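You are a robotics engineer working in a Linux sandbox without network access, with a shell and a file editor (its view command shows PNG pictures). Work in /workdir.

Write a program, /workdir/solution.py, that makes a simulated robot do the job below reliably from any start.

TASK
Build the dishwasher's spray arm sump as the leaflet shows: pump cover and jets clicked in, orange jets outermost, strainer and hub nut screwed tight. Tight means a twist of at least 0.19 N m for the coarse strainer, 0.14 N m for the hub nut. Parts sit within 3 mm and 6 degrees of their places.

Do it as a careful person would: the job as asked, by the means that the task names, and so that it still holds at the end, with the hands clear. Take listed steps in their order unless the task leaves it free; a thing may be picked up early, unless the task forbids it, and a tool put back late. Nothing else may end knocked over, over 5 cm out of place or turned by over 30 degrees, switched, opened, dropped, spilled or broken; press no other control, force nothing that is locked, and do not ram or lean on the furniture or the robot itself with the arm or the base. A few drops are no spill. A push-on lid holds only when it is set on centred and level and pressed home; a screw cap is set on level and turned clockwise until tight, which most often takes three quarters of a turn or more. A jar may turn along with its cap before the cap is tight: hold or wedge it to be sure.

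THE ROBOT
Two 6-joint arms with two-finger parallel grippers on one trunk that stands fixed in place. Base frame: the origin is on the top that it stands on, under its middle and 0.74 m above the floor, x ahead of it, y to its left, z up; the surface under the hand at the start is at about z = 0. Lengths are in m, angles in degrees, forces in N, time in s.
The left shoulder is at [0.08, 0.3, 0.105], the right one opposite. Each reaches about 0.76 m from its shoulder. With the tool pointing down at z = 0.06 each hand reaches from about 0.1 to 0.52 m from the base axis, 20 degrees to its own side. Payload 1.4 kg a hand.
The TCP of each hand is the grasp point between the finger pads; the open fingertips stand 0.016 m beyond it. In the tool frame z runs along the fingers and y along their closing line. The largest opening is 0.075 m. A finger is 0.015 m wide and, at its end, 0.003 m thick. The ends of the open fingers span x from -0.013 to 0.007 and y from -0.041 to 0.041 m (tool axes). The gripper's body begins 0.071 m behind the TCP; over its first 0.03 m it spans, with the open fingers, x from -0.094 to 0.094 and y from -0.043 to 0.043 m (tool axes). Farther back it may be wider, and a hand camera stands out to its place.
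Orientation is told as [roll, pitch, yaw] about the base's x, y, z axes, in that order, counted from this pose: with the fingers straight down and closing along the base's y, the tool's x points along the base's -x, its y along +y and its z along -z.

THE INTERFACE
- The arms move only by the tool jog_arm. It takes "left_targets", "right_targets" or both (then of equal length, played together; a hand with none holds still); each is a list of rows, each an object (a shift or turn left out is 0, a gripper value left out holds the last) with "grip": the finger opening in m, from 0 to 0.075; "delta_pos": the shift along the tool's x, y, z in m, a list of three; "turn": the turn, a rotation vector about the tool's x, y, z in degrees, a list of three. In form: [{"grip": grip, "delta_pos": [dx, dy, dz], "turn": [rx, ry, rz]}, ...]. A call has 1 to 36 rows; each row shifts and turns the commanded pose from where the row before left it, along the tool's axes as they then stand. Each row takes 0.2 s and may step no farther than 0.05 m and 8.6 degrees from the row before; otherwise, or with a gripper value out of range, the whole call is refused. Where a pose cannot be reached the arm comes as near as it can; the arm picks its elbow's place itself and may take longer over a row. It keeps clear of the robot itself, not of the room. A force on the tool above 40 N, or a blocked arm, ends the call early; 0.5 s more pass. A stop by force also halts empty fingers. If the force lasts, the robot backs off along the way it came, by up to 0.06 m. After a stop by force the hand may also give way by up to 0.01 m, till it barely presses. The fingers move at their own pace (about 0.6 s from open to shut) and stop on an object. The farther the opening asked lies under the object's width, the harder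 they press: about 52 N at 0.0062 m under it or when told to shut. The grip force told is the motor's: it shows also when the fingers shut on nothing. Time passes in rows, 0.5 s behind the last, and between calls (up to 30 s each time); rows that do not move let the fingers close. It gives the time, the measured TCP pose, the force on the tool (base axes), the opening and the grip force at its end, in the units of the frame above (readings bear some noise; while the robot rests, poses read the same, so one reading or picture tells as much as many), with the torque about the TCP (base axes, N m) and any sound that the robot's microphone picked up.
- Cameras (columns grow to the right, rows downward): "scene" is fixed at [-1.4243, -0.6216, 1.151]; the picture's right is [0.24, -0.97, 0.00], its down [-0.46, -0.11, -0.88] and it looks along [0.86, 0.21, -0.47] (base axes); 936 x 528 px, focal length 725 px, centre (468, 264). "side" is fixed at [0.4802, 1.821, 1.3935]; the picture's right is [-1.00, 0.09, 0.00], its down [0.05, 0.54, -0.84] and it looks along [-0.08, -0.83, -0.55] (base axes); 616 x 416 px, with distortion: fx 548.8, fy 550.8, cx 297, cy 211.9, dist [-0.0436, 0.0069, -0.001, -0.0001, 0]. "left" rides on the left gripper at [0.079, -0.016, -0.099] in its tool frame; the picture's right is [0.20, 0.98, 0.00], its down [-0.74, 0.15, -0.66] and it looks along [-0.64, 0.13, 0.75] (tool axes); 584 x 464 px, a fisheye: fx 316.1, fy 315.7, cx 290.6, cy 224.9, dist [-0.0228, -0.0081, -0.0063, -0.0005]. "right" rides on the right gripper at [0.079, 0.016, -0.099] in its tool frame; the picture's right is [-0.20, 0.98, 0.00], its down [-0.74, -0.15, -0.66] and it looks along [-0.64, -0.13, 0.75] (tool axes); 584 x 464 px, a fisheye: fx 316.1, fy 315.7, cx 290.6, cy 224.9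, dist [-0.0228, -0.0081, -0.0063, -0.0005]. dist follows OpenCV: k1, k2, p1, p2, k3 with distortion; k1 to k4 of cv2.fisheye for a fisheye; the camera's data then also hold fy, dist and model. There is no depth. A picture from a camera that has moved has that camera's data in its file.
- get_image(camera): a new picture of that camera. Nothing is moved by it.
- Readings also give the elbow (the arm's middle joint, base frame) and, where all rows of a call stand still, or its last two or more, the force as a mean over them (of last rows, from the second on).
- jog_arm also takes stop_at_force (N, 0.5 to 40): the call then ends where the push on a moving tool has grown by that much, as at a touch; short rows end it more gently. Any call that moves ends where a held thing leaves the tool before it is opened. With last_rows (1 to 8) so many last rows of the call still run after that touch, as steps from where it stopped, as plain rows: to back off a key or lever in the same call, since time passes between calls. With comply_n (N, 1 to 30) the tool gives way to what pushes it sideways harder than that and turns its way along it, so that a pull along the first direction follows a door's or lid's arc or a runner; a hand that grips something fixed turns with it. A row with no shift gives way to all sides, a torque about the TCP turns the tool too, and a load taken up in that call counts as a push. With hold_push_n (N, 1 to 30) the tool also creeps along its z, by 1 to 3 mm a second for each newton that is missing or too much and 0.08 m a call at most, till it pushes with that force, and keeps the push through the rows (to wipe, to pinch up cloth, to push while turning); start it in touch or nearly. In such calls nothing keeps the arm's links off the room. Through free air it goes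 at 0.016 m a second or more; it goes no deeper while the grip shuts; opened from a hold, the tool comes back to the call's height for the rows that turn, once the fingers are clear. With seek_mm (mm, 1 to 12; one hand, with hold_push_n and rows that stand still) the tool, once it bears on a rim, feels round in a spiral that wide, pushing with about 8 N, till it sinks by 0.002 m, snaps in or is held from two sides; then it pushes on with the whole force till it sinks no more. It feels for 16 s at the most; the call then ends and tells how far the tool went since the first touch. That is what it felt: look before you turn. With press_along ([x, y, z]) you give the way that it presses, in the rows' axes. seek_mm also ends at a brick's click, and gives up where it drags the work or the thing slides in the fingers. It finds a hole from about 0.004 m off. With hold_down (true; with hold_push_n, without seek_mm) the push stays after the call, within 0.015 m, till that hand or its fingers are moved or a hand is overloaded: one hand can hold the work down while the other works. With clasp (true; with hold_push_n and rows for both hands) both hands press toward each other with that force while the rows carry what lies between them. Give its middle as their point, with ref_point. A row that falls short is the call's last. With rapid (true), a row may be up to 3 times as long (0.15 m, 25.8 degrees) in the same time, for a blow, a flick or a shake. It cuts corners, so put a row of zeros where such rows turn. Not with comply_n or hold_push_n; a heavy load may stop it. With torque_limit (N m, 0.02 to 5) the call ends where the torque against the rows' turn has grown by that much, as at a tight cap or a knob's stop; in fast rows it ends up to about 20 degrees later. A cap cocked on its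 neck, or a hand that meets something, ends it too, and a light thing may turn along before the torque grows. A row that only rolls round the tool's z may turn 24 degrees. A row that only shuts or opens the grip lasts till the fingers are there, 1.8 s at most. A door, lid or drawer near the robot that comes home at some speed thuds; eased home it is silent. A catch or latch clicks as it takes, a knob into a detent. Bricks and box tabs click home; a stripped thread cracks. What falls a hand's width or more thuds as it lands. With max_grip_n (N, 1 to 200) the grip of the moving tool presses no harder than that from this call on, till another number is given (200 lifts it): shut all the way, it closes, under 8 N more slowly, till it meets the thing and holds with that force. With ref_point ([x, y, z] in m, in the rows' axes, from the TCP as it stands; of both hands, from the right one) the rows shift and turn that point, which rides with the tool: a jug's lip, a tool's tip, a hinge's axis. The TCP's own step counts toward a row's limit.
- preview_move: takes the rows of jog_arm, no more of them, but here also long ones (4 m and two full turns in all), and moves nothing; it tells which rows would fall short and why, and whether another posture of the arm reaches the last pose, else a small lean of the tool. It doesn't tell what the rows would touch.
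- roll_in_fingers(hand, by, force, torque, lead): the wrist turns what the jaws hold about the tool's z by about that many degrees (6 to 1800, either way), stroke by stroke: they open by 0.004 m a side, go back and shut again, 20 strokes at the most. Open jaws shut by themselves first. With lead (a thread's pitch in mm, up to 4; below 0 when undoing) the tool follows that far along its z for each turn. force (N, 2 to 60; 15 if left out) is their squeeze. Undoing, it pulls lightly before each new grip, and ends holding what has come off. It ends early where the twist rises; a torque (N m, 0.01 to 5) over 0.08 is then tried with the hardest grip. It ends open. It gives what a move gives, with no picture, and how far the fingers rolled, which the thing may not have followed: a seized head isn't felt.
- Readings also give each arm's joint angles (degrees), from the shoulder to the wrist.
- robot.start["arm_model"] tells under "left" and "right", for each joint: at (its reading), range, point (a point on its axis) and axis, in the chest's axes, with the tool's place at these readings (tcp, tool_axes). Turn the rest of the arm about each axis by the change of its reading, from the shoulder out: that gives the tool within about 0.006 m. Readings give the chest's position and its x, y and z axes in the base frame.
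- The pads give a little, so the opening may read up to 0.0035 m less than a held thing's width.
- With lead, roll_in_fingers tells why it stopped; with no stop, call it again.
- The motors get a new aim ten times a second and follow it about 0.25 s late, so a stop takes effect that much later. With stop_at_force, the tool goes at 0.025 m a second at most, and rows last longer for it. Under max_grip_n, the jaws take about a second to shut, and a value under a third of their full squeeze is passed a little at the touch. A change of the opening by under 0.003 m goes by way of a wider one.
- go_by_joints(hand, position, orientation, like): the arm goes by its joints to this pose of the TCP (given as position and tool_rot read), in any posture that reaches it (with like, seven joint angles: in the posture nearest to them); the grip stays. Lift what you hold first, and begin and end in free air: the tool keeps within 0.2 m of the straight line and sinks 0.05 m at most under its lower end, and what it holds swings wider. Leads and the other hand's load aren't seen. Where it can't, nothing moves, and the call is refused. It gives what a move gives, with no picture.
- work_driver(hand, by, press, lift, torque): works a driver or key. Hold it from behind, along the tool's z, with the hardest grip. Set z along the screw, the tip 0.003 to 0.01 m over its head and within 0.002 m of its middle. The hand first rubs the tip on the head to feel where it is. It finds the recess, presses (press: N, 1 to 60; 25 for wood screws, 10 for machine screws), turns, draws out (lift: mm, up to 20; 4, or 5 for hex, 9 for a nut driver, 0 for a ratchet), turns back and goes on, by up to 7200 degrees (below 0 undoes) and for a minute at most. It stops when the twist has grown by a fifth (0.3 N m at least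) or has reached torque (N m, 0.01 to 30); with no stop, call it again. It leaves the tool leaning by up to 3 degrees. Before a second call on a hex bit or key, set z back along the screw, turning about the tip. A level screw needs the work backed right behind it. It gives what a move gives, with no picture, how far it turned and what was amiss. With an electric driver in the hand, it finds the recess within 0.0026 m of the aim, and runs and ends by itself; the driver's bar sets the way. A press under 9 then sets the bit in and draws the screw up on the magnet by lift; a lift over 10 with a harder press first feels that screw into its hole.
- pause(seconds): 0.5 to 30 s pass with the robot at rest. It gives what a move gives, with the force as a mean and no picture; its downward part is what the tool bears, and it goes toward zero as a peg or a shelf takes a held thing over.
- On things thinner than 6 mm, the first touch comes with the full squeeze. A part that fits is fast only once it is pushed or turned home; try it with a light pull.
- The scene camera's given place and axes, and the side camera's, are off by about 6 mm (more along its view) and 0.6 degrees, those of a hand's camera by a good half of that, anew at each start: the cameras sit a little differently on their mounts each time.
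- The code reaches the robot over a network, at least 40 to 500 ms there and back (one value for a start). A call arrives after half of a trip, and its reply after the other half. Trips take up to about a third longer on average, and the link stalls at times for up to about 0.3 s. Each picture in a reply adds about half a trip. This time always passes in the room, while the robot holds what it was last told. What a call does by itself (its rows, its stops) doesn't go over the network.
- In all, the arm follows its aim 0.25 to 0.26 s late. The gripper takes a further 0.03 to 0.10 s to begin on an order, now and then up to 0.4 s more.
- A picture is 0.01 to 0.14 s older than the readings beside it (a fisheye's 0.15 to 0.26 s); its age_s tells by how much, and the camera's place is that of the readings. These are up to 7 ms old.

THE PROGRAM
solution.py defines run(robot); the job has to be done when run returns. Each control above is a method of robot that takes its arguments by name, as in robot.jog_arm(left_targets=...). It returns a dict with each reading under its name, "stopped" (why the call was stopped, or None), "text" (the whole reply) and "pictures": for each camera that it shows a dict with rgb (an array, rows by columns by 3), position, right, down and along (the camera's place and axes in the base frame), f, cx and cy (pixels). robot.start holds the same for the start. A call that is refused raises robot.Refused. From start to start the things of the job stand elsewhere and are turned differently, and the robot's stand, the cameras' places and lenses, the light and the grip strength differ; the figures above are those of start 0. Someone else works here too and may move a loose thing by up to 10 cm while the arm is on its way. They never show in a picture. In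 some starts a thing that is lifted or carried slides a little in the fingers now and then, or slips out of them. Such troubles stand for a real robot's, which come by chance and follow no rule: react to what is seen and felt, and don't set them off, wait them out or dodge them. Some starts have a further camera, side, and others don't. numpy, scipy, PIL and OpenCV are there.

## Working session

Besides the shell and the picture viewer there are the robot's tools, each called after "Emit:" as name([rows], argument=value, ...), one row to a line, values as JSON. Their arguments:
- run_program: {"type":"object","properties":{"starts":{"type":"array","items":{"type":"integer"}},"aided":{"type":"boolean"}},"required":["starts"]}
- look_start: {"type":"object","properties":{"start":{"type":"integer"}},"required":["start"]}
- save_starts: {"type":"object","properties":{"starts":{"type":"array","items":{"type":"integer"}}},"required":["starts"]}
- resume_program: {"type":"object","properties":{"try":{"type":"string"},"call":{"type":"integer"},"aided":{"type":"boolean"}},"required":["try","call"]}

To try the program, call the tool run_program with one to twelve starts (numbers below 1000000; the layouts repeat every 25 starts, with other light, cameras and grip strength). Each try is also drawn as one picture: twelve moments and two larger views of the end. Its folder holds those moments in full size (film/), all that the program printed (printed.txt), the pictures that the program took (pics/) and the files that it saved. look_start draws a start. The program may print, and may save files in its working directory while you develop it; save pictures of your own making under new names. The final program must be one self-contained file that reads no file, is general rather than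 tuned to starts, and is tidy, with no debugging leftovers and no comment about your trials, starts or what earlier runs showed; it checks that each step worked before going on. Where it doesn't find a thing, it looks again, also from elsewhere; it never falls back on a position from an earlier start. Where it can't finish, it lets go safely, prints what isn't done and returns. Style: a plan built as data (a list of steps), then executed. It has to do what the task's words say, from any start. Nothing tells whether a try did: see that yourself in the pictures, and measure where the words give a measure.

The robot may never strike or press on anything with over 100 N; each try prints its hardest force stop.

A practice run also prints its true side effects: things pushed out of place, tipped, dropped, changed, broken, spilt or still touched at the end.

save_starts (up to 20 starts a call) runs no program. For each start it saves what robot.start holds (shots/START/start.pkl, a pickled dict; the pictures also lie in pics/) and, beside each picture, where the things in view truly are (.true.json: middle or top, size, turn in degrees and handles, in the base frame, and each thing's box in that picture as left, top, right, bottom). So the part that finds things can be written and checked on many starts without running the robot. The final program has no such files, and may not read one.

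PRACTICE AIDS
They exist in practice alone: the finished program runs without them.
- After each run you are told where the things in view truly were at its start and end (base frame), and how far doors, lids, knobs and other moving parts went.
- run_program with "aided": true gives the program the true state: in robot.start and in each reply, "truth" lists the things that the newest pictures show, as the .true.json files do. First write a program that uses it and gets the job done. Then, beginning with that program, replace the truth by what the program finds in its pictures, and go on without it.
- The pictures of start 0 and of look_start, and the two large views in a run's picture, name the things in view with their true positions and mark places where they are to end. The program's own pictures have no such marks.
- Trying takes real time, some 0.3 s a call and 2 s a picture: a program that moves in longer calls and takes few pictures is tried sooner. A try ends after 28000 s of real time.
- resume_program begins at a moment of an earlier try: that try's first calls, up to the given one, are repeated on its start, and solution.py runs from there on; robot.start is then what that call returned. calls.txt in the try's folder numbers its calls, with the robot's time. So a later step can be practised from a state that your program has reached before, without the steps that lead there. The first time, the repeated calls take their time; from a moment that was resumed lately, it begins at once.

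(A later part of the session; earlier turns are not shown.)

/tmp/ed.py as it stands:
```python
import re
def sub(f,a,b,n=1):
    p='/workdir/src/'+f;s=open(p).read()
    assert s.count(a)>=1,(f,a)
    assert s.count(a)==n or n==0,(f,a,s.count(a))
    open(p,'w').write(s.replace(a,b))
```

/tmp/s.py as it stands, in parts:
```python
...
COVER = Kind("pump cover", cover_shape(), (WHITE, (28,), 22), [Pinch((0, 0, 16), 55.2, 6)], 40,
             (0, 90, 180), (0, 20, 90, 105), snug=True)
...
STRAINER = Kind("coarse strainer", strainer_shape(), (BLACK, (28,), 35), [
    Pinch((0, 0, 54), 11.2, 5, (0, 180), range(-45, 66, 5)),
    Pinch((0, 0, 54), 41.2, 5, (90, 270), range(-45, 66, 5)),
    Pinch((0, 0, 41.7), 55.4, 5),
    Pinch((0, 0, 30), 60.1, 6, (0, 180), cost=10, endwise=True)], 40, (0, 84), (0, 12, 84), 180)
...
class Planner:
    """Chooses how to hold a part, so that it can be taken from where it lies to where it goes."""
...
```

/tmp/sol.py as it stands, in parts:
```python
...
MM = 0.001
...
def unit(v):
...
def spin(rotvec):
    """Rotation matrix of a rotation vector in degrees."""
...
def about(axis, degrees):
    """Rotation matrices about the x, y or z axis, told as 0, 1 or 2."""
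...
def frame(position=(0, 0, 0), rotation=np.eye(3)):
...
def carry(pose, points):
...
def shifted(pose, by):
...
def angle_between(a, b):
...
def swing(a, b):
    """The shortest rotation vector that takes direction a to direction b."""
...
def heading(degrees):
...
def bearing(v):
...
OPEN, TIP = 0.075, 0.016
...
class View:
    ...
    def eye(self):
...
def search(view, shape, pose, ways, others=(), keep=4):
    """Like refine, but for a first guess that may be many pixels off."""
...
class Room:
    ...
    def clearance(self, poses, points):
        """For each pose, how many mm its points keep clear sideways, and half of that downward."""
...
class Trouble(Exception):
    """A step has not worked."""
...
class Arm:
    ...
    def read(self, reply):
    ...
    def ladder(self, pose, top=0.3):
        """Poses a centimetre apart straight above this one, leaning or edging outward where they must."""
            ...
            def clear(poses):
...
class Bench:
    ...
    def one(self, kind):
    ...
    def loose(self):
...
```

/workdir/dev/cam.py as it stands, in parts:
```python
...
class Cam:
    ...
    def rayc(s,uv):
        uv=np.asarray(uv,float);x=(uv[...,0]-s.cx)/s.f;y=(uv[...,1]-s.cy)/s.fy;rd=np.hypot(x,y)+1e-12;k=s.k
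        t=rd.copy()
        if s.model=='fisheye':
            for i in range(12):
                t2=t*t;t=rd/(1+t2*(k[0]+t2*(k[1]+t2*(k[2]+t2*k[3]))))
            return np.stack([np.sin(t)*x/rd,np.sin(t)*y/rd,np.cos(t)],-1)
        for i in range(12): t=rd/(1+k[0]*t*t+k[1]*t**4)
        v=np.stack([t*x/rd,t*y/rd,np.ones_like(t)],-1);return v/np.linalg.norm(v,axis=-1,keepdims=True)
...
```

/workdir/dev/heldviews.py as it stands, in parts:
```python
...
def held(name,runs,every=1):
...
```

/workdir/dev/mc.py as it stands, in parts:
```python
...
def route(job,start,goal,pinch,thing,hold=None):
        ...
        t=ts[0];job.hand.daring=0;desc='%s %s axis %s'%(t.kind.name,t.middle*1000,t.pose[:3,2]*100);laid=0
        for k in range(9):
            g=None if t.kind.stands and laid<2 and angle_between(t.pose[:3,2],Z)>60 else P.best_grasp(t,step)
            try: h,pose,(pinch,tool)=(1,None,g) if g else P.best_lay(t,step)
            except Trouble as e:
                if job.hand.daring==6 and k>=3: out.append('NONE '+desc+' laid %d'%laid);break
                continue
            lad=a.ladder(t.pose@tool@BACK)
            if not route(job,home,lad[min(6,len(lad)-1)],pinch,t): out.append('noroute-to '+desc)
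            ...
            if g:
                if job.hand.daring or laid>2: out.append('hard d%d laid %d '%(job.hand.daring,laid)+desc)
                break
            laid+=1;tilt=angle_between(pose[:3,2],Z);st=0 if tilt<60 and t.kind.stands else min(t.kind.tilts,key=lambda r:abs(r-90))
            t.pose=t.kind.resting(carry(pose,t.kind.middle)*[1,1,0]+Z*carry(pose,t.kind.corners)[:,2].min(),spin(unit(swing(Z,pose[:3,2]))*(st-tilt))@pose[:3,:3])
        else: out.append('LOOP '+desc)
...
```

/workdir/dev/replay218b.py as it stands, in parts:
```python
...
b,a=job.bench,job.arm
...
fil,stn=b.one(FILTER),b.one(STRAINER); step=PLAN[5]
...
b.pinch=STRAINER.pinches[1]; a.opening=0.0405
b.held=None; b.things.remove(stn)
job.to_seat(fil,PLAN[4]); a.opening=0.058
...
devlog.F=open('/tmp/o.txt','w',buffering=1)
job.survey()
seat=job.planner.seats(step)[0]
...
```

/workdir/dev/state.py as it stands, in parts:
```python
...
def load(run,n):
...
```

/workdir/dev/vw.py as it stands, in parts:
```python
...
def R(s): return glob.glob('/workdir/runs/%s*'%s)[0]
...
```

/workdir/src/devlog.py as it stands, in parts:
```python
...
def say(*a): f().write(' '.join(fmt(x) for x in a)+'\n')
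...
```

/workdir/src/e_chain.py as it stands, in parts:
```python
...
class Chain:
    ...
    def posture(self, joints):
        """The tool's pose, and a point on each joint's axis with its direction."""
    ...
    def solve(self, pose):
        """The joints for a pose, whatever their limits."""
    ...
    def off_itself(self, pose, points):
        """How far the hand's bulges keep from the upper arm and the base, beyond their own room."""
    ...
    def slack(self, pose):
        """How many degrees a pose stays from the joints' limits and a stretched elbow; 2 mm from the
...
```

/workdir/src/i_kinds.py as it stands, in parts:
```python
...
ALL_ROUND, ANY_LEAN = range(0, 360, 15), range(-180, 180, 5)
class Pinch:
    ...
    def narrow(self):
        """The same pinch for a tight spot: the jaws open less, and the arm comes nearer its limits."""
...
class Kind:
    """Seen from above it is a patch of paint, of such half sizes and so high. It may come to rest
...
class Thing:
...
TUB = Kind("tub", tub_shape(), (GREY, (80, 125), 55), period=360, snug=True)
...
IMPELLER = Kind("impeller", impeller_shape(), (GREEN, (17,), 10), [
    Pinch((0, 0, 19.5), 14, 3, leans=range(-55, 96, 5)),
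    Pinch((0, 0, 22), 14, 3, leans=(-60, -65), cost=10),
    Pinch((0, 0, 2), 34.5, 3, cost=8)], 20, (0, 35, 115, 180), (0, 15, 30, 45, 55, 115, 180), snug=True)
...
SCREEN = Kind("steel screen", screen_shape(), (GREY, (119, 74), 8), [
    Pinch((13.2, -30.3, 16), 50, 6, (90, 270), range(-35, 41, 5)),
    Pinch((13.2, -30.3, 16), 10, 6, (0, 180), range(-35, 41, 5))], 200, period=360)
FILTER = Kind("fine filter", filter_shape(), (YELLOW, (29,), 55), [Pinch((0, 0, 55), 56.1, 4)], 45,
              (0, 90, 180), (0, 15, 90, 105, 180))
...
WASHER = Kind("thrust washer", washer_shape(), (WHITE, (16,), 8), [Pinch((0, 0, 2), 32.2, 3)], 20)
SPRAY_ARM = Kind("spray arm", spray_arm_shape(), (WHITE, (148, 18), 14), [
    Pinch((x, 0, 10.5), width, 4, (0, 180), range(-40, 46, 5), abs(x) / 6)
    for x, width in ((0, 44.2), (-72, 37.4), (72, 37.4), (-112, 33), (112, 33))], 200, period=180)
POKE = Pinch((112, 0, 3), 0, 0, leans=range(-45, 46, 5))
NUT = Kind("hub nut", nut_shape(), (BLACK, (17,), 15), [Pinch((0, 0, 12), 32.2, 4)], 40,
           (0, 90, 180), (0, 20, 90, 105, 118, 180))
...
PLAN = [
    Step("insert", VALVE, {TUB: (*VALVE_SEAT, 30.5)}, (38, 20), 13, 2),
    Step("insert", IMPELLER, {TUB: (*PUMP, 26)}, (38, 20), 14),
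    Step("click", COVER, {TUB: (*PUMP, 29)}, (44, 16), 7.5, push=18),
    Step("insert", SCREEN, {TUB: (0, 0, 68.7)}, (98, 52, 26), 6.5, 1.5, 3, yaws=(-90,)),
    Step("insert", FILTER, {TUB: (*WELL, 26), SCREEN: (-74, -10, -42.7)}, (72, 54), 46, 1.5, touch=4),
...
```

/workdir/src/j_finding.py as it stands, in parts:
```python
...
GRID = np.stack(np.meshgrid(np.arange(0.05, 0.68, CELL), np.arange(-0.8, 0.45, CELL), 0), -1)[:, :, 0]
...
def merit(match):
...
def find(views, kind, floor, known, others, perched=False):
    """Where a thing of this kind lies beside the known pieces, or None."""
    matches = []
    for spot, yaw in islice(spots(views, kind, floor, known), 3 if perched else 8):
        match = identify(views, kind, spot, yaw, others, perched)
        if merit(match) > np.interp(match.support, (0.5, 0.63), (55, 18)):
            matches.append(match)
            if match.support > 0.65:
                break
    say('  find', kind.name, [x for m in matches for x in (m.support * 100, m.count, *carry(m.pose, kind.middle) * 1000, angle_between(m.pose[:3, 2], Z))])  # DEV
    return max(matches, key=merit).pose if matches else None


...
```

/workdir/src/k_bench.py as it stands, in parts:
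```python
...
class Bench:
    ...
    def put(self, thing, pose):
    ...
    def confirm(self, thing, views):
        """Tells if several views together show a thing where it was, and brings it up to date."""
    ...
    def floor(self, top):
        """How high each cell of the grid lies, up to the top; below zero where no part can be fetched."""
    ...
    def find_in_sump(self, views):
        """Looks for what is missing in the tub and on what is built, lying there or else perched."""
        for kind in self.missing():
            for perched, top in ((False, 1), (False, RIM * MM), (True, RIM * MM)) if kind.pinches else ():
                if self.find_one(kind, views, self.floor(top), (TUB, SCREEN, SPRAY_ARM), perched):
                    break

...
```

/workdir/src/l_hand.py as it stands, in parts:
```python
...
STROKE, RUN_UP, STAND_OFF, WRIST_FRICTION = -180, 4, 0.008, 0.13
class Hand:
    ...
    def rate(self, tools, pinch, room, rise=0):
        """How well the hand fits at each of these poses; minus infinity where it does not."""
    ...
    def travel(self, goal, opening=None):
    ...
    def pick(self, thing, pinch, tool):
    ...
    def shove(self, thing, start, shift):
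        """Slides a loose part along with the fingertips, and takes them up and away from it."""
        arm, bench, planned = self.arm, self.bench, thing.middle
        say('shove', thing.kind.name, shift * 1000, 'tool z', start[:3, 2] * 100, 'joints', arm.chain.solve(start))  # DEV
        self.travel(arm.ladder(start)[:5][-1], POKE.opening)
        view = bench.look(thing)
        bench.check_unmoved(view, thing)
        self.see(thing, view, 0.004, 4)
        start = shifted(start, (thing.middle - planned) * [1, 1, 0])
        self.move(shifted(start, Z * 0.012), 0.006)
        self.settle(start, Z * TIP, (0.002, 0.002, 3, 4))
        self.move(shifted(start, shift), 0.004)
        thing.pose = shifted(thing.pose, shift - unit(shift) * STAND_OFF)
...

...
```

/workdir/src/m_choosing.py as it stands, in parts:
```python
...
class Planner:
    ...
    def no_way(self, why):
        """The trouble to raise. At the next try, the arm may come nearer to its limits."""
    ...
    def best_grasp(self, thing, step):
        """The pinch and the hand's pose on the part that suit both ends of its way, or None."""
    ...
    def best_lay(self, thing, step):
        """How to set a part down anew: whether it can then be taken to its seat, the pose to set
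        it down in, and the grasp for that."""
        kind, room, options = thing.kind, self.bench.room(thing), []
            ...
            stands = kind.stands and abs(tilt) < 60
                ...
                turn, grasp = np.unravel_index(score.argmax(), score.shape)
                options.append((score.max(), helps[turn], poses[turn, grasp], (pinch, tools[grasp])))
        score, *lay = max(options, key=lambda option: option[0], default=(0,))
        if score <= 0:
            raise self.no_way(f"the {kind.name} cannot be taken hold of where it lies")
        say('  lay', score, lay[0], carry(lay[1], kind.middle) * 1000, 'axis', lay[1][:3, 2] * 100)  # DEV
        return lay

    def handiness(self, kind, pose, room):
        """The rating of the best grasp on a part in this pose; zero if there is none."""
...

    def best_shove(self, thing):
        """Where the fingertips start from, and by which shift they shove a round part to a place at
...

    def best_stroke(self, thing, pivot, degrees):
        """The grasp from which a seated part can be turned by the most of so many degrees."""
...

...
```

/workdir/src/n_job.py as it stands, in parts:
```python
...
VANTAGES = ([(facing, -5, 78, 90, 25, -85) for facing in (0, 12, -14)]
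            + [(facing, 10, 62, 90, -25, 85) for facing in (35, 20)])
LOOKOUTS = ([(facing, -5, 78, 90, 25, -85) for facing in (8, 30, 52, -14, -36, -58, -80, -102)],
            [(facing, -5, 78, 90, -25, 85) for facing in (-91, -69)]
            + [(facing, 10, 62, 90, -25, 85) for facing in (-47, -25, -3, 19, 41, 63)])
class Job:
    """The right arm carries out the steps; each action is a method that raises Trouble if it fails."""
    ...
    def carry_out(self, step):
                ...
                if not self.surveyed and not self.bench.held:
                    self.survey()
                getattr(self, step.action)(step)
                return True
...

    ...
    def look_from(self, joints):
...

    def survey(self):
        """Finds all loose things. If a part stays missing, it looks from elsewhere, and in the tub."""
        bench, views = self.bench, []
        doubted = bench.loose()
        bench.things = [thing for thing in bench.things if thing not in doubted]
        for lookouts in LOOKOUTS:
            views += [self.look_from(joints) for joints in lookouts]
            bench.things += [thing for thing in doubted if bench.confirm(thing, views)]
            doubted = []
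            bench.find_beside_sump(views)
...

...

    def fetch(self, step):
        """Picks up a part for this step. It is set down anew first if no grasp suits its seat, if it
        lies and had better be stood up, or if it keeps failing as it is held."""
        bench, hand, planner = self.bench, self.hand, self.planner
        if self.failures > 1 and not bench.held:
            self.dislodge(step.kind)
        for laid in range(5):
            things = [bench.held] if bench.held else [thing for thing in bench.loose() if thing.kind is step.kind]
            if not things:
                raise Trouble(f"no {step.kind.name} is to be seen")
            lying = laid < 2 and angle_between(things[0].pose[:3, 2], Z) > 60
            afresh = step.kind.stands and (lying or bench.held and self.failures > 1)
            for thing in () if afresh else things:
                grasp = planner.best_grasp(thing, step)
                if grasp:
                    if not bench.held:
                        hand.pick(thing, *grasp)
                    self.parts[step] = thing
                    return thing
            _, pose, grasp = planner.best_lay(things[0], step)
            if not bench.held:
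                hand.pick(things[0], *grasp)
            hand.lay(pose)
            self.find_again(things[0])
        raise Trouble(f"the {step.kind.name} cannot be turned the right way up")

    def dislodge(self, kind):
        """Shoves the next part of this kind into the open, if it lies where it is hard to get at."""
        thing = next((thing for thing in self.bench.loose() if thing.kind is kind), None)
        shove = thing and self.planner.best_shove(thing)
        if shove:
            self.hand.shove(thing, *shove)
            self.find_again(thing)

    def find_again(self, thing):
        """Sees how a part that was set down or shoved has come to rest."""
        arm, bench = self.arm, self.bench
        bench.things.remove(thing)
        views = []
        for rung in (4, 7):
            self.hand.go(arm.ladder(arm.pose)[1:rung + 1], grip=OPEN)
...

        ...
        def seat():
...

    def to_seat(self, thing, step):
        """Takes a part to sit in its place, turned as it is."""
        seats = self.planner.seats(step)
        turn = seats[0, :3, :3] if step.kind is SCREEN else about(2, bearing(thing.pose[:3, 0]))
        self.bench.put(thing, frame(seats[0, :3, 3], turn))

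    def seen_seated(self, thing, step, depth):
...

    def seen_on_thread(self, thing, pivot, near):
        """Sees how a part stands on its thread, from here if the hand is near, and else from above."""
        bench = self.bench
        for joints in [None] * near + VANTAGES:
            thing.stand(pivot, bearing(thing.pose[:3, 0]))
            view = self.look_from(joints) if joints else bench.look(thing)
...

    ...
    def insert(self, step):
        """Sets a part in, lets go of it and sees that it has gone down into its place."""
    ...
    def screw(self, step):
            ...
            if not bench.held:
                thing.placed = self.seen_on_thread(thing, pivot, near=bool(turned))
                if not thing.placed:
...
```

```bash
cd /workdir; cat > /tmp/e2.py <<'E'
from ed import sub
import re
s=open('/workdir/src/m_choosing.py').read()
a=s.index('    def best_shove(self'); b=s.index('    def best_stroke(self')
s=s[:a]+'''    def behind(self, outline, way):
        """Poses in which the fingertips stand behind these points, ready to shove them this way,
        and how broad a face they turn to them."""
        points = self.hand.arm.points(POKE.opening)
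        points = points[points[:, 2] > 0] @ SHOVES.transpose(0, 2, 1)
        axes = np.array([way, np.cross(Z, way), Z])
        (along, across, up), body = np.moveaxis(points @ axes.T, -1, 0), outline @ axes.T
        along = np.where(up - up.min(1, keepdims=True) < np.ptp(body[:, 2]) - STAND_OFF / 4, along, -1)
        face = np.where(along > along.max(1, keepdims=True) - 0.002, across, np.nan)
        left, right = np.nanmax(face, axis=1), np.nanmin(face, axis=1)
        aims = (body[:, 0].min() - STAND_OFF, body[:, 1].mean(), body[:, 2].min() + STAND_OFF / 2)
        offsets = aims - np.column_stack([along.max(1), (left + right) / 2, up.min(1)])
        return frame(offsets @ axes, SHOVES), left - right

    def best_shove(self, thing):
        """Where the fingertips start from, and by which shift they shove a round part to a place at
        which it is much easier to take hold of. None if there is no such place."""
        hand, kind, options = self.hand, thing.kind, []
        room, beside, body = self.bench.room(), self.bench.room(thing), np.vstack(kind.pieces)
        wanted = self.handiness(kind, thing.pose, beside) + 15
        for way in heading(np.array(ALL_ROUND)) if len(kind.patch[1]) == 1 else ():
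            starts, breadth = self.behind(carry(thing.pose, body), way)
            score = hand.rate(starts, POKE, room, 0.03)
            for length in range(10, 131, 10):
                end, shift = shifted(thing.pose, way * length * MM), way * (length * MM + STAND_OFF)
                starts, breadth, score = starts[score > 0], breadth[score > 0], score[score > 0]
                blocked = beside.clearance(shifted(end, Z * 0.003)[None], body)[0] < 0
                if blocked or not len(starts) or end[0, 3] < 0.1:
                    break
                score = np.minimum(score, hand.rate(shifted(starts, shift), POKE, beside, 0.03))
                gain = self.handiness(kind, end, beside) - wanted if length % 30 == 10 else 0
                if gain > 0 and score.max() > 0:
                    worth = gain + score + np.minimum(breadth / MM, 15) - length / 20
                    options.append((worth.max(), starts[worth.argmax()], shift))
        say('  shoves', len(options), wanted, *[(o[0], *(o[2] * 1000), *o[1][:3, 2] * 100) for o in sorted(options, key=lambda o: -o[0])[:3]])  # DEV
        return max(options, key=lambda option: option[0])[1:] if options else None

'''+s[b:]
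open('/workdir/src/m_choosing.py','w').write(s)
sub('i_kinds.py',"NUT = Kind(","SHOVES = np.vstack([POKE.tools[::2, :3, :3] @ about(0, side) for side in range(-30, 31, 15)])\nNUT = Kind(")
sub('m_choosing.py','''        """How to set a part down anew: whether it can then be taken to its seat, the pose to set
        it down in, and the grasp for that."""''','''        """How to set a part down anew, as the pose to set it down in and the grasp for that, or None."""''')
sub('m_choosing.py',"options.append((score.max(), helps[turn], poses[turn, grasp], (pinch, tools[grasp])))","options.append((score.max(), poses[turn, grasp], (pinch, tools[grasp])))")
sub('m_choosing.py','''        if score <= 0:
            raise self.no_way(f"the {kind.name} cannot be taken hold of where it lies")
        say('  lay', score, lay[0], carry(lay[1], kind.middle) * 1000, 'axis', lay[1][:3, 2] * 100)  # DEV
        return lay
''','''        say('  lay', score, *((carry(lay[0], kind.middle) * 1000, 'axis', lay[0][:3, 2] * 100) if score > 0 else ()))  # DEV
        return lay if score > 0 else None
''')
s=open('/workdir/src/n_job.py').read()
a=s.index('    def fetch(self'); b=s.index('    def find_again(self')
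s=s[:a]+'''    def fetch(self, step):
        """Picks up a part for this step. It is set down anew first if no grasp suits its seat, if it
        lies and had better be stood up, or if it keeps failing as it is held. It is shoved into the
        open if it lies where no grasp fits, or where the grasps keep failing."""
        bench, hand, planner = self.bench, self.hand, self.planner
        for laid in range(7):
            things = [bench.held] if bench.held else [thing for thing in bench.loose() if thing.kind is step.kind]
            if not things:
                raise Trouble(f"no {step.kind.name} is to be seen")
            if self.failures > 2 and not laid and self.dislodge(things[0]):
                continue
            lying = laid < 3 and angle_between(things[0].pose[:3, 2], Z) > 60
            afresh = step.kind.stands and (lying or bench.held and self.failures > 1)
            for thing in () if afresh else things:
                grasp = planner.best_grasp(thing, step)
                if grasp:
                    if not bench.held:
                        hand.pick(thing, *grasp)
                    self.parts[step] = thing
                    return thing
            if not self.lay_anew(things[0], step) and not self.dislodge(things[0]):
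                raise planner.no_way(f"the {step.kind.name} cannot be taken hold of where it lies")
        raise Trouble(f"the {step.kind.name} cannot be turned the right way up")

    def lay_anew(self, thing, step):
        """Sets a part down in a better way. Tells if there was one."""
        pose, grasp = self.planner.best_lay(thing, step) or (None, None)
        if grasp:
            if not self.bench.held:
                self.hand.pick(thing, *grasp)
            self.hand.lay(pose)
            self.find_again(thing)
        return bool(grasp)

    def dislodge(self, thing):
        """Shoves a loose part to a better place. Tells if there was one."""
        shove = not self.bench.held and self.planner.best_shove(thing)
        if shove:
            self.hand.shove(thing, *shove)
            self.find_again(thing)
        return bool(shove)

'''+s[b:]
open('/workdir/src/n_job.py','w').write(s)
E
cd /tmp && python3 e2.py && cd /workdir && cat > /tmp/d.py <<'E'
import sys; sys.path.insert(0,'/workdir/dev')
from state import *
import devlog,glob
devlog.F=sys.stdout
for run,n,kind,st in (('026_start215',72,IMPELLER,1),('026_start218',389,NUT,8)):
    job,v=load(run,n); b=job.bench; t=b.one(kind); print(run,n,t.middle*1000,t.pose[:3,2])
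    for d in (0,2):
        job.hand.daring=d
        lay=job.planner.best_lay(t,PLAN[st])
        if lay:
            pose,(pinch,tool)=lay; c=job.arm.chain; j=c.solve(t.pose@tool); p,pts,_=c.posture(j)
            print(' pinch',pinch.centre*1000,pinch.opening,'j',j.round(),'self',c.off_itself(p,pts)*1000,'rate',job.hand.rate((t.pose@tool)[None],pinch,b.room(t),.015))
            if kind is IMPELLER: job.hand.misses+=[t.pose@tool]*2
        t0=time.time(); s=job.planner.best_shove(t); print('shove',time.time()-t0, s and (carry(s[0],Z*TIP)*1000,job.arm.chain.solve(s[0]).round(),job.arm.chain.slack(s[0])))
E
dev/py /tmp/d.py
```

```text
026_start215 72 [ 201.2 -311.6   21.2] [-0.7  0.   0.7]
  lay 206.17 [332.5 45.0 37.0] axis [48.3 -12.9 86.6]
 pinch [ 0.  0. 22.] 0.0271 j [ -3.   8. 111.  84.  -2.  -0.] self 10.703076090227178 rate [45.4]
  shoves 0 15
shove 0.8004724979400635 None
  lay 189.65 [332.5 45.0 36.9] axis [48.3 -12.9 86.6]
 pinch [ 0.  0. 22.] 0.0271 j [-24.  11. 112.  85.  16.   8.] self 7.393111751134426 rate [32.2]
  shoves 0 15
shove 0.8524737358093262 None
026_start218 389 [ 144.8 -296.6   10.8] [-0. -0. -1.]
  lay 0
  shoves 0 15
shove 0.5886757373809814 None
  lay 118.80 [280.0 -285.0 35.4] axis [68.3 -68.3 -25.9]
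 pinch [ 0.  0. 12.] 0.039200000000000006 j [-15.   1. 126.  79.   5. -14.] self 2.0497018418040995 rate [28.3]
  shoves 12 15 [83.2 -0.0 -78.0 0.0 -54.5 5.6 -83.7] [82.9 -0.0 -108.0 0.0 -54.5 5.6 -83.7] [81.7 -4.7 17.4 0.0 -50.0 22.4 -83.7]
shove 0.885002851486206 (array([ 137.5, -261.4,    8.9]), array([ 18.,   6., 122.,  83.,  13.,  41.]), np.float64(7.6928258621166075))
```

```bash
cd /workdir; cat > /tmp/g.py <<'E'
import sys; sys.path.insert(0,'/workdir/dev')
from state import *
for run,n,kind,st in (('026_start215',72,IMPELLER,1),('026_start218',389,NUT,8)):
    job,v=load(run,n); b=job.bench; t=b.one(kind); P=job.planner; hand=job.hand; PK=POKE.narrow()
    room,beside,body=b.room(),b.room(t),np.vstack(kind.pieces)
    o=carry(t.pose,body); print(o.min(0)*1000,o.max(0)*1000)
    for a in ALL_ROUND:
        way=heading(a); starts,br=P.behind(o,way); sc=hand.rate(starts,PK,room,.03); out=[int((sc>0).sum())]
        for L in range(10,131,10):
            end=shifted(t.pose,way*L*MM); starts=starts[sc>0]; sc=sc[sc>0]
            bl=beside.clearance(shifted(end,Z*.003)[None],body)[0]
            if len(starts): sc=np.minimum(sc,hand.rate(shifted(starts,way*(L*MM+.008)),PK,beside,.03))
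            out.append('%s%d/%d'%('B' if bl<0 else '',(sc>0).sum(),P.handiness(kind,end,beside)))
        print(a,*out)
E
dev/py /tmp/g.py
```

```text
[ 187.7 -329.4    0.8] [ 222.  -294.8   35.1]
0 1 B1/39 B1/50 B1/45 B0/42 B0/0 B0/0 B0/0 B0/0 B0/0 B0/53 B0/52 B0/49 B0/47
15 0 B0/43 B0/50 B0/47 B0/44 B0/0 B0/0 B0/0 B0/0 B0/0 B0/44 B0/50 B0/56 B0/49
30 1 B1/43 B1/50 B1/47 B0/44 B0/38 B0/0 B0/0 B0/0 B0/0 B0/0 B0/0 B0/48 B0/52
45 1 B1/43 B1/53 B1/48 B0/49 B0/43 B0/0 B0/0 B0/0 B0/0 B0/0 B0/0 B0/0 B0/0
60 0 0/42 B0/53 B0/51 B0/49 B0/50 B0/49 B0/48 B0/47 B0/0 B0/0 B0/0 B0/0 B0/0
75 0 0/36 0/43 B0/54 B0/55 B0/57 B0/57 B0/57 B0/57 B0/57 B0/57 B0/57 B0/57 B0/57
90 6 6/36 6/43 6/46 6/52 6/55 6/57 5/57 5/57 5/57 4/57 3/57 3/57 3/57
105 0 0/38 0/42 0/43 0/43 0/47 0/53 0/56 0/57 0/57 0/57 0/57 0/57 0/57
120 0 0/0 0/0 0/35 0/36 0/42 0/43 0/46 0/50 0/56 0/55 0/55 0/55 0/55
135 0 0/0 0/0 0/0 0/0 0/0 0/0 0/36 0/39 0/40 0/37 0/35 0/35 0/37
150 0 0/0 0/0 0/0 0/0 0/0 0/0 B0/0 B0/0 B0/0 B0/0 B0/0 B0/0 B0/0
165 0 0/0 0/0 0/0 0/0 0/0 B0/0 B0/0 B0/0 B0/0 B0/0 B0/0 B0/0 B0/0
180 0 0/0 0/0 0/0 0/0 0/0 B0/0 B0/0 B0/0 B0/0 B0/0 B0/0 B0/0 B0/0
195 0 0/0 0/0 0/0 0/0 0/0 0/0 B0/0 B0/0 B0/0 B0/0 B0/0 B0/0 B0/0
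210 0 0/0 0/0 0/0 B0/0 B0/0 B0/0 B0/0 B0/0 0/0 0/0 0/0 0/46 0/47
225 0 0/0 0/0 B0/0 B0/0 B0/0 B0/0 B0/0 B0/0 B0/0 B0/38 0/49 0/52 0/53
240 0 0/0 0/0 B0/0 B0/0 B0/0 B0/0 B0/0 B0/0 B0/0 B0/0 B0/47 0/55 0/56
255 3 3/0 3/0 B3/0 B3/0 B3/0 B1/0 B0/0 B0/0 B0/0 B0/39 0/52 0/57 0/57
270 118 93/29 80/23 71/0 B64/0 B58/0 B46/0 B6/0 B0/0 0/49 0/53 0/57 0/57 0/57
285 113 94/35 82/28 B62/31 B37/39 B21/41 B5/45 B1/47 B0/49 B0/50 B0/50 B0/48 B0/48 B0/44
300 77 69/36 B59/33 B40/42 B14/44 B2/47 B0/42 B0/32 B0/0 B0/0 B0/0 B0/0 B0/0 B0/0
315 44 B40/36 B33/40 B17/38 B1/42 B0/42 B0/0 B0/0 B0/0 B0/0 B0/0 B0/44 B0/50 B0/49
330 18 B16/38 B14/46 B7/42 B0/0 B0/0 B0/0 B0/0 B0/0 B0/49 B0/50 B0/43 B0/0 B0/0
345 5 B4/39 B3/49 B2/46 B0/41 B0/0 B0/0 B0/0 B0/0 B0/41 B0/42 B0/0 B0/0 B0/0
[ 128.5 -312.9   -0.5] [ 161.1 -280.3   22.1]
0 0 0/0 0/45 0/46 0/45 0/0 B0/0 B0/0 B0/0 B0/0 B0/0 B0/0 B0/0 B0/0
15 0 0/0 0/49 0/48 0/46 0/0 B0/0 B0/0 B0/0 B0/0 B0/0 B0/0 B0/0 B0/0
30 0 0/0 0/45 0/47 0/46 0/47 0/38 B0/0 B0/0 B0/0 B0/0 B0/0 B0/0 B0/0
45 0 0/0 0/46 0/43 0/50 0/50 0/49 0/44 0/40 B0/0 B0/0 B0/0 B0/0 B0/0
60 2 0/41 0/46 0/47 0/51 0/54 0/54 0/53 0/56 0/53 0/52 0/51 B0/49 B0/46
75 2 1/0 1/46 1/49 1/54 1/55 1/56 1/57 1/57 1/57 1/57 1/57 1/57 1/57
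90 23 1/0 0/48 0/0 0/53 0/53 0/54 0/56 0/57 0/57 0/57 0/57 0/57 0/57
105 45 10/0 4/0 0/0 0/45 0/0 0/46 0/53 0/53 0/55 0/57 0/57 0/57 0/57
120 59 22/0 6/0 1/0 0/0 0/0 0/0 0/0 0/0 0/48 0/48 0/52 0/56 0/57
135 76 34/0 10/0 B5/0 B2/0 B0/0 B0/0 B0/0 B0/0 B0/0 B0/0 0/0 0/39 0/50
150 91 43/0 14/0 B4/0 B2/0 B0/0 B0/0 B0/0 B0/0 B0/0 B0/0 B0/0 B0/0 B0/0
165 107 50/0 B16/0 B5/0 B2/0 B0/0 B0/0 B0/0 B0/0 B0/0 B0/0 B0/0 B0/0 B0/0
180 107 51/0 B20/0 B5/0 B0/0 B0/0 B0/0 B0/0 B0/0 B0/0 B0/0 B0/0 B0/0 B0/0
195 108 57/0 B22/0 B6/0 B0/0 B0/0 B0/0 B0/0 B0/0 B0/0 B0/0 B0/0 B0/0 B0/0
210 95 54/0 B22/0 B8/0 B2/0 B0/0 B0/0 B0/0 B0/0 B0/0 B0/0 B0/0 B0/0 B0/0
225 90 49/0 19/0 B8/0 B2/0 B1/0 B0/0 B0/0 B0/0 B0/0 B0/0 B0/0 0/0 0/38
240 76 36/0 16/0 4/0 2/0 1/0 1/0 0/0 0/0 0/43 0/49 0/54 0/55 0/56
255 57 20/0 10/0 3/0 2/0 1/38 1/48 0/53 0/53 0/55 0/56 0/57 0/57 0/57
270 28 9/0 6/0 2/41 2/0 2/54 2/54 1/56 1/56 1/57 1/57 1/57 1/57 0/57
285 7 4/0 1/45 1/0 1/53 1/53 1/54 1/56 1/57 1/57 0/57 0/57 0/57 0/57
300 4 2/0 1/45 1/0 1/47 1/48 1/48 1/47 1/43 1/42 1/42 B0/0 B0/0 B0/0
315 0 0/0 0/42 0/46 0/46 0/43 0/37 0/0 B0/0 B0/0 B0/0 B0/0 B0/0 B0/0
330 0 0/0 0/0 0/46 0/43 0/0 0/0 B0/0 B0/0 B0/0 B0/0 B0/0 B0/0 B0/0
345 0 0/0 0/0 0/44 0/40 0/0 B0/0 B0/0 B0/0 B0/0 B0/0 B0/0 B0/0 B0/0
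```

```bash
cd /workdir; cat > /tmp/e3.py <<'E'
from ed import sub
sub('i_kinds.py',"SHOVES = np.vstack([POKE.tools[::2, :3, :3] @ about(0, side) for side in range(-30, 31, 15)])\n",
 "SHOVE = POKE.narrow()\nSHOVE_TURNS = np.vstack([POKE.tools[::2, :3, :3] @ about(0, side) for side in range(-30, 31, 15)])\n")
sub('m_choosing.py',"""        points = self.hand.arm.points(POKE.opening)
        points = points[points[:, 2] > 0] @ SHOVES.transpose(0, 2, 1)""","""        points = self.hand.arm.points(SHOVE.opening)
        points = points[points[:, 2] > 0] @ SHOVE_TURNS.transpose(0, 2, 1)""")
sub('m_choosing.py',"frame(offsets @ axes, SHOVES)","frame(offsets @ axes, SHOVE_TURNS)")
sub('m_choosing.py',"hand.rate(starts, POKE, room, 0.03)","hand.rate(starts, SHOVE, room, 0.03)")
sub('m_choosing.py',"hand.rate(shifted(starts, shift), POKE, beside, 0.03)","hand.rate(shifted(starts, shift), SHOVE, beside, 0.03)")
sub('m_choosing.py',"range(10, 131, 10)","range(10, 121, 10)")
sub('m_choosing.py',"if length % 30 == 10 else 0","if length % 30 == 0 else 0")
sub('l_hand.py',"self.travel(arm.ladder(start)[:5][-1], POKE.opening)","self.travel(arm.ladder(start)[:5][-1], SHOVE.opening)")
# strainer recovery
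sub('n_job.py','''    def seen_on_thread(self, thing, pivot, near):
        """Sees how a part stands on its thread, from here if the hand is near, and else from above."""
        bench = self.bench
        for joints in [None] * near + VANTAGES:
''','''    def seen_on_thread(self, thing, step, near):
        """Sees how a part stands on its thread, from here if the hand is near, and else from above.
        Once let go, it stands no higher than the thread's start."""
        bench, pivot = self.bench, self.planner.seats(step)[0, :3, 3]
        thing.pose = shifted(thing.pose, Z * min(pivot[2] + step.rest * MM - thing.pose[2, 3], 0))
        for joints in [None] * near + VANTAGES:
''')
sub('n_job.py',"self.seen_on_thread(thing, pivot, near=bool(turned))","self.seen_on_thread(thing, step, near=bool(turned))")
sub('n_job.py',"""                    self.survey()
                getattr""","""                    self.survey(step)
                getattr""")
sub('n_job.py','''    def survey(self):
        """Finds all loose things. If a part stays missing, it looks from elsewhere, and in the tub."""
        bench, views = self.bench, []
        doubted = bench.loose()
        bench.things = [thing for thing in bench.things if thing not in doubted]
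        for lookouts in LOOKOUTS:
            views += [self.look_from(joints) for joints in lookouts]
            bench.things += [thing for thing in doubted if bench.confirm(thing, views)]
''','''    def survey(self, step=None):
        """Finds all loose things, first where they were; the step's part may also have sunk onto its
        seat. If a part stays missing, it looks from elsewhere, and in the tub."""
        bench, views = self.bench, []
        doubted = bench.loose()
        bench.things = [thing for thing in bench.things if thing not in doubted]
        for lookouts in LOOKOUTS:
            views += [self.look_from(joints) for joints in lookouts]
            for thing in doubted:
                sunk = thing is self.parts.get(step) and not step.push
                if bench.confirm(thing, views) or sunk and bench.confirm(self.to_seat(thing, step, step.rest), views):
                    bench.things.append(thing)
''')
sub('n_job.py','''    def to_seat(self, thing, step):
        """Takes a part to sit in its place, turned as it is."""
        seats = self.planner.seats(step)
        turn = seats[0, :3, :3] if step.kind is SCREEN else about(2, bearing(thing.pose[:3, 0]))
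        self.bench.put(thing, frame(seats[0, :3, 3], turn))
''','''    def to_seat(self, thing, step, height=0):
        """Takes a part to sit in its place or so many mm over it, turned as it is. Returns it."""
        seats = self.planner.seats(step)
        turn = seats[0, :3, :3] if step.kind is SCREEN else about(2, bearing(thing.pose[:3, 0]))
        self.bench.put(thing, frame(seats[0, :3, 3] + Z * height * MM, turn))
        return thing
''')
sub('k_bench.py',"(TUB, SCREEN, SPRAY_ARM), perched)","(TUB, SCREEN, FILTER, SPRAY_ARM), perched)")
sub('j_finding.py','''        if merit(match) > np.interp(match.support, (0.5, 0.63), (55, 18)):
''','''        cell = np.linalg.norm((GRID - carry(match.pose, kind.middle))[..., :2], axis=-1).argmin()
        if merit(match) > np.interp(match.support, (0.5, 0.63), (55, 18)) and floor.flat[cell] >= 0:
''')
E
cd /tmp && python3 e3.py && cd /workdir && dev/py /tmp/d.py; cat > /tmp/h.py <<'E'
import sys; sys.path.insert(0,'/workdir/dev')
s=open('/workdir/dev/replay218b.py').read()
s=s.replace("b.held=None; b.things.remove(stn)","b.held=None; stn.placed=False; job.parts[step]=stn; job.to_seat(stn,step,30); stn.pose=stn.pose@frame(rotation=about(2,float(sys.argv[1])))").replace("job.survey()","job.survey(step)")
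exec(s)
E
for a in 0 50; do dev/py /tmp/h.py $a; grep "strainer" /tmp/o.txt | cut -c1-200 | head; done
```

```text
026_start215 72 [ 201.2 -311.6   21.2] [-0.7  0.   0.7]
  lay 206.17 [332.5 45.0 37.0] axis [48.3 -12.9 86.6]
 pinch [ 0.  0. 22.] 0.0271 j [ -3.   8. 111.  84.  -2.  -0.] self 10.703076090227178 rate [45.4]
  shoves 4 15 [86.6 0.0 68.0 0.0 -16.4 -38.6 -90.8] [85.5 0.0 98.0 0.0 -16.4 -38.6 -90.8] [84.0 0.0 128.0 0.0 -16.4 -38.6 -90.8]
shove 0.9245724678039551 (array([ 201.5, -349. ,    8.1]), array([ -6., -13., 126.,  74., -24., -73.]), np.float64(12.913126093772222))
  lay 189.65 [332.5 45.0 36.9] axis [48.3 -12.9 86.6]
 pinch [ 0.  0. 22.] 0.0271 j [-24.  11. 112.  85.  16.   8.] self 7.393111751134426 rate [32.2]
  shoves 4 15 [86.6 0.0 68.0 0.0 -16.4 -38.6 -90.8] [85.5 0.0 98.0 0.0 -16.4 -38.6 -90.8] [84.0 0.0 128.0 0.0 -16.4 -38.6 -90.8]
shove 0.948047399520874 (array([ 201.5, -349. ,    8.1]), array([ -6., -13., 126.,  74., -24., -73.]), np.float64(12.913126093772222))
026_start218 389 [ 144.8 -296.6   10.8] [-0. -0. -1.]
  lay 0
  shoves 13 15 [88.0 17.6 65.7 0.0 -44.4 -32.1 -83.7] [88.0 25.4 94.7 0.0 -44.4 -32.1 -83.7] [87.3 -0.0 -68.0 0.0 -44.4 -32.1 -83.7]
shove 0.7883579730987549 (array([ 126. , -328.5,    7.9]), array([  3.,   0., 128.,  81., -17., -33.]), np.float64(5.02702121915901))
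  lay 118.80 [280.0 -285.0 35.4] axis [68.3 -68.3 -25.9]
 pinch [ 0.  0. 12.] 0.039200000000000006 j [-15.   1. 126.  79.   5. -14.] self 2.0497018418040995 rate [28.3]
  shoves 21 15 [88.0 17.6 65.7 0.0 -44.4 -32.1 -83.7] [88.0 25.4 94.7 0.0 -44.4 -32.1 -83.7] [87.3 -0.0 -68.0 0.0 -44.4 -32.1 -83.7]
shove 0.9802000522613525 (array([ 126. , -328.5,    7.9]), array([  3.,   0., 128.,  81., -17., -33.]), np.float64(5.02702121915901))
filter [422.1 -94.3  25.6] tub [ 429.3 -168.3    0. ] seat [419.8 -94.6  25.6]
strainer [2.  0.4 5.5] [ -0.1   0.5 100. ] True
  confirm coarse strainer 0.39 74 [-0.5 -1.3 -0.1]
  confirm coarse strainer 0.65 108 [2.0 0.5 -0.5]
filter [422.1 -94.3  25.6] tub [ 429.3 -168.3    0. ] seat [419.8 -94.6  25.6]
strainer [1.7 0.4 5.6] [  0.5   0.3 100. ] True
  confirm coarse strainer 0.33 64 [-0.4 -0.3 -0.2]
  confirm coarse strainer 0.62 103 [1.8 0.5 -0.4]
```

```bash
cd /workdir; cat > /tmp/i.py <<'E'
import sys; sys.path.insert(0,'/workdir/dev')
from state import *
import glob,devlog,k_bench,re
res={}
log=[]
k_bench.say=lambda *a:log.append(a)
for f in sorted(glob.glob('/workdir/runs/02[126]*/dev.txt'))+sorted(glob.glob('/workdir/runs/01[78]*/dev.txt')):
    run=f.split('/')[3]; L=open(f).read().split('\n')
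    if not glob.glob('/workdir/runs/%s/v/*.pkl'%run): continue
    looks=[]; done=set()
    for i,l in enumerate(L):
        if l.startswith('  look'): looks.append(int(l.split()[1]))
        if l.startswith('  confirm') and not L[i-1].startswith('  confirm') and len(looks)>20:
            try:
                job,v=load(run,looks[-1]); V=[lv(R(run),n) for n in looks[-8:]]
            except Exception as e: continue
            placed=[t.kind for t in job.bench.things if t.placed]
            todo=[s for s in PLAN[:9] if s.kind not in placed]
            if not todo or (run,len(todo)) in done: continue
            done.add((run,len(todo)))
            for step in todo[:1]+[s for s in todo[1:] if s.kind is WASHER]:
                if step.push: continue
                t=Thing(step.kind,np.eye(4)); log.clear()
                job.bench.confirm(job.to_seat(t,step,step.rest),V)
                res.setdefault(step.kind.name,[]).append((round(float(log[0][2]),2),log[0][3],run[4:]))
for k,r in res.items(): print(k,len(r),sorted(r)[::-1][:7])
E
dev/py /tmp/i.py
```

```text
fine filter 3 [(0.29, 128, 'start109'), (0.08, 30, 'start129'), (0.06, 29, 'start160')]
thrust washer 39 [(0.65, 68, 'start165'), (0.62, 87, 'start165'), (0.61, 104, 'start145'), (0.61, 86, 'start215'), (0.61, 54, 'start118'), (0.6, 91, 'start143'), (0.6, 52, 'start154')]
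coarse strainer 14 [(0.59, 114, 'start163'), (0.48, 72, 'start170'), (0.44, 66, 'start176'), (0.43, 76, 'start195'), (0.41, 66, 'start194'), (0.39, 79, 'start151'), (0.39, 57, 'start179')]
spray arm 5 [(0.23, 143, 'start159'), (0.23, 141, 'start167'), (0.21, 132, 'start129'), (0.2, 123, 'start184'), (0.19, 111, 'start126')]
impeller 11 [(0.05, 11, 'start158'), (0.05, 11, 'start151'), (0.04, 10, 'start160'), (0.04, 9, 'start133'), (0.04, 8, 'start215'), (0.04, 8, 'start197'), (0.04, 8, 'start185')]
hub nut 7 [(0.18, 11, 'start176'), (0.18, 9, 'start151'), (0.16, 16, 'start192'), (0.13, 14, 'start218'), (0.12, 6, 'start126'), (0.1, 6, 'start193'), (0.1, 6, 'start118')]
steel screen 4 [(0.41, 239, 'start165'), (0.38, 196, 'start118'), (0.38, 146, 'start194'), (0.37, 199, 'start168')]
```

```bash
cd /workdir; grep -n "TROUBLE\|=====\|confirm coarse" runs/*_start163/dev.txt | cut -c1-150 | sed -n 1,22p; grep -n "TROUBLE\|confirm coarse" runs/*_start170/dev.txt | cut -c1-150 | head
```

```text
1:===== insert check valve 0
165:===== insert impeller 0
237:===== click pump cover 0
294:===== insert steel screen 0
378:===== insert fine filter 0
465:===== screw coarse strainer 0
586:TROUBLE the coarse strainer is not where it was 
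587:===== screw coarse strainer 1
623:TROUBLE the coarse strainer is not seen on its thread 
624:===== screw coarse strainer 2
647:  confirm coarse strainer 0.56 108 [-0.4 0.6 -0.4]
661:TROUBLE the coarse strainer is not seen on its thread 
662:===== screw coarse strainer 3
685:  confirm coarse strainer 0.55 99 [-0.5 0.7 0.1]
699:TROUBLE the coarse strainer is not seen on its thread 
700:===== screw coarse strainer 4
723:  confirm coarse strainer 0.58 106 [-0.5 0.6 0.1]
737:TROUBLE the coarse strainer is not seen on its thread 
527:TROUBLE the fingers do not get round the coarse strainer 
562:  confirm coarse strainer 0.83 354 [2.2 0.5 1.2]
629:TROUBLE the coarse strainer cannot be set in as it is held 
914:TROUBLE the coarse strainer does not go in 
```

```bash
cd /workdir; cat > /tmp/e4.py <<'E'
from ed import sub
sub('n_job.py',"sunk = thing is self.parts.get(step) and not step.push","sunk = thing is self.parts.get(step) and step.torque")
sub('n_job.py','''        """Finds all loose things, first where they were; the step's part may also have sunk onto its
        seat. If a part stays missing, it looks from elsewhere, and in the tub."""''','''        """Finds all loose things, first where they were; the step's part may also have sunk onto its
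        thread. If a part stays missing, it looks from elsewhere, and in the tub."""''')
s=open('/workdir/dev/mc.py').read()
s=s.replace("""            try: h,pose,(pinch,tool)=(1,None,g) if g else P.best_lay(t,step)
            except Trouble as e:
                if job.hand.daring==6 and k>=3: out.append('NONE '+desc+' laid %d'%laid);break
                continue
""","""            lay=(None,g) if g else P.best_lay(t,step)
            if not lay:
                sh=P.best_shove(t)
                if sh:
                    out.append('shove d%d %s '%(job.hand.daring,sh[1]*1000)+desc)
                    if not route(job,home,a.ladder(sh[0])[:5][-1],SHOVE,t): out.append('noroute-shove')
                    t.pose=shifted(t.pose,sh[1]-unit(sh[1])*.008);laid+=1;continue
                if job.hand.daring==6: out.append('NONE '+desc+' laid %d'%laid);break
                P.no_way('');continue
            pose,(pinch,tool)=lay
""").replace("laid<2 and angle","laid<3 and angle").replace("min(t.kind.tilts,key=lambda r:abs(r-90))","min(t.kind.tilts,key=lambda r:abs(r-max(90,tilt)))").replace("or laid>2","or laid>3").replace("range(9):","range(12):")
s=s.replace("spin(unit(swing(Z,pose[:3,2]))*(st-tilt))","spin(unit(swing(Z,pose[:3,2]+1e-6*X))*(st-tilt))")
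open('/workdir/dev/mc.py','w').write(s)
E
cd /tmp && python3 e4.py && cd /workdir; (timeout 500 dev/py mc.py 0 40 > /tmp/mc1.txt 2>&1 &) ; timeout 500 dev/py mc.py 40 40 > /tmp/mc2.txt 2>&1; sleep 15; cat /tmp/mc1.txt /tmp/mc2.txt | awk 'NF>1'; cat /tmp/mc1.txt /tmp/mc2.txt | wc -l
```

```text
12 noroute-with pump cover [ 416. -552.   14.] axis [   0.   -0. -100.]False
24 noroute-to pump cover [ 445. -527.   40.] axis [-11. -93. -35.]
27 noroute-with pump cover [ 158. -261.   27.] axis [-85.  52.  -0.]False
29 NONE steel screen [457. 218.  38.] axis [  0.   0. 100.] laid 0
37 shove d0 [ 0. 98.  0.] hub nut [ 203. -283.   11.] axis [   0.    0. -100.]
39 noroute-with pump cover [172. -81.  14.] axis [  -0.   -0. -100.]False
48 NONE steel screen [452. 210.  38.] axis [  0.   0. 100.] laid 0
65 NONE steel screen [450. 190.  38.] axis [  0.   0. 100.] laid 0
69 noroute-with pump cover [ 463. -612.   27.] axis [-42. -91.  -1.]False
80
```

```bash
cd /workdir; cat runs/0{16,17,18,19,20,21,22,23,24,25,26}_*/printed.txt 2>/dev/null | grep -h "moved\|not where" | sed 's/^.*: //' | sort | uniq -c | sort -rn; ls -d runs/0{16,17,18,19,20,21,22,23,24,25,26}_* 2>/dev/null | wc -l; cat > /tmp/j.py <<'E'
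import glob,re,numpy as np
for f in sorted(glob.glob('/workdir/runs/0[12]*/dev.txt')):
    if int(f.split('/')[3][:3])<16: continue
    L=open(f).read().split('\n')
    for i,l in enumerate(L):
        if l.startswith('grasp steel'):
            for m in L[i:i+12]:
                k=re.search(r'sight steel screen.*TRUE \[(\S+) (\S+) ',m)
                if k:
                    p=np.array(k.groups(),float)
                    if np.abs(p-(373,195)).max()>8: print(f.split('/')[3],p,l[-45:])
                    break
            break
E
python3 /tmp/j.py
```

```text
     11 the hub nut is not where it was
      8 the spray arm is not where it was
      8 the impeller is not where it was
      6 the fine filter has been moved
      4 the pump cover is not where it was
      4 the coarse strainer is not where it was
      2 the place for the part is not where it was
      2 the fine filter is not where it was
      1 the sump has been moved
85
```

```bash
cd /workdir; cat dev/t5.py; cat /tmp/sm.py; cat dev/tp
```

```text
"""full program from src, with logging"""
import sys;sys.path.insert(0,'/workdir/src')
import n_job
from n_job import *
import os,re,traceback,time
def run(robot):
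    try: n_job.run(robot)
    except Exception: say(traceback.format_exc());print(traceback.format_exc()[-500:])
    say('CPU',time.process_time())
from fake import Fake
import os;os.chdir('/tmp/fk_start0')
import t5,n_job
n_job.Job.ATTEMPTS=1
t5.run(Fake(0))
#!/bin/bash
# tp run : time at each step + troubles, one line per start
for d in /workdir/runs/$1*; do echo "$(basename $d): $(awk '/^    c[0-9]+ r t/{t=$3} /^=====/{printf "%s%s:%s ", substr($2,1,1), substr($NF=="0"?$(NF-1):$(NF-1) $NF,1,9), t} /^TROUBLE/{sub("TROUBLE ","");printf "[%s] ", substr($0,1,60)} /^CPU/{c=$2} END{print "END", t, "cpu", c}' $d/dev.txt)"; done
```

```bash
cd /workdir; cat > dev/t6.py <<'E'
"""t5 with forced shoves on some starts"""
import os,t5,n_job,m_choosing
from n_job import *
def run(robot):
    n=int(os.getcwd().split('start')[-1].split('/')[0])
    if n==190: IMPELLER.pinches=[IMPELLER.pinches[0],IMPELLER.pinches[2]]
    if n in (159,167):
        fetch=Job.fetch; done=set(); real=Planner.handiness
        def f(self,step):
            if step.kind in (IMPELLER,COVER,STRAINER,NUT) and step.kind not in done and not self.bench.held:
                done.add(step.kind); t=self.bench.one(step.kind)
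                Planner.handiness=lambda s,k,p,r: 0 if p is t.pose else real(s,k,p,r)
                try: self.dislodge(t)
                finally: Planner.handiness=real
            return fetch(self,step)
        Job.fetch=f
    t5.run(robot)
E
cat > solution.py <<'E'
import sys;sys.path.insert(0,'/workdir/dev')
from t6 import run
E
dev/build /tmp/s.py; python3 dev/undef.py /tmp/s.py | grep -v "unused local"; dev/py /tmp/sm.py 2>&1 | tail -5
```

```text
2374 lines; longest 119
undefined set() unused {'run'}
unused methods ['click', 'screw', 'align']
unread attrs set()
insert the check valve: the sump is nowhere to be seen
Not done: insert the check valve; insert the impeller; click the pump cover; insert the steel screen; insert the fine filter; screw the coarse strainer; insert the thrust washer; insert the spray arm; screw the hub nut; align the spray arm; click the blue jet; click the blue jet; align the spray arm; click the blue jet; click the blue jet; align the spray arm; click the orange jet; click the orange jet; align the spray arm
```

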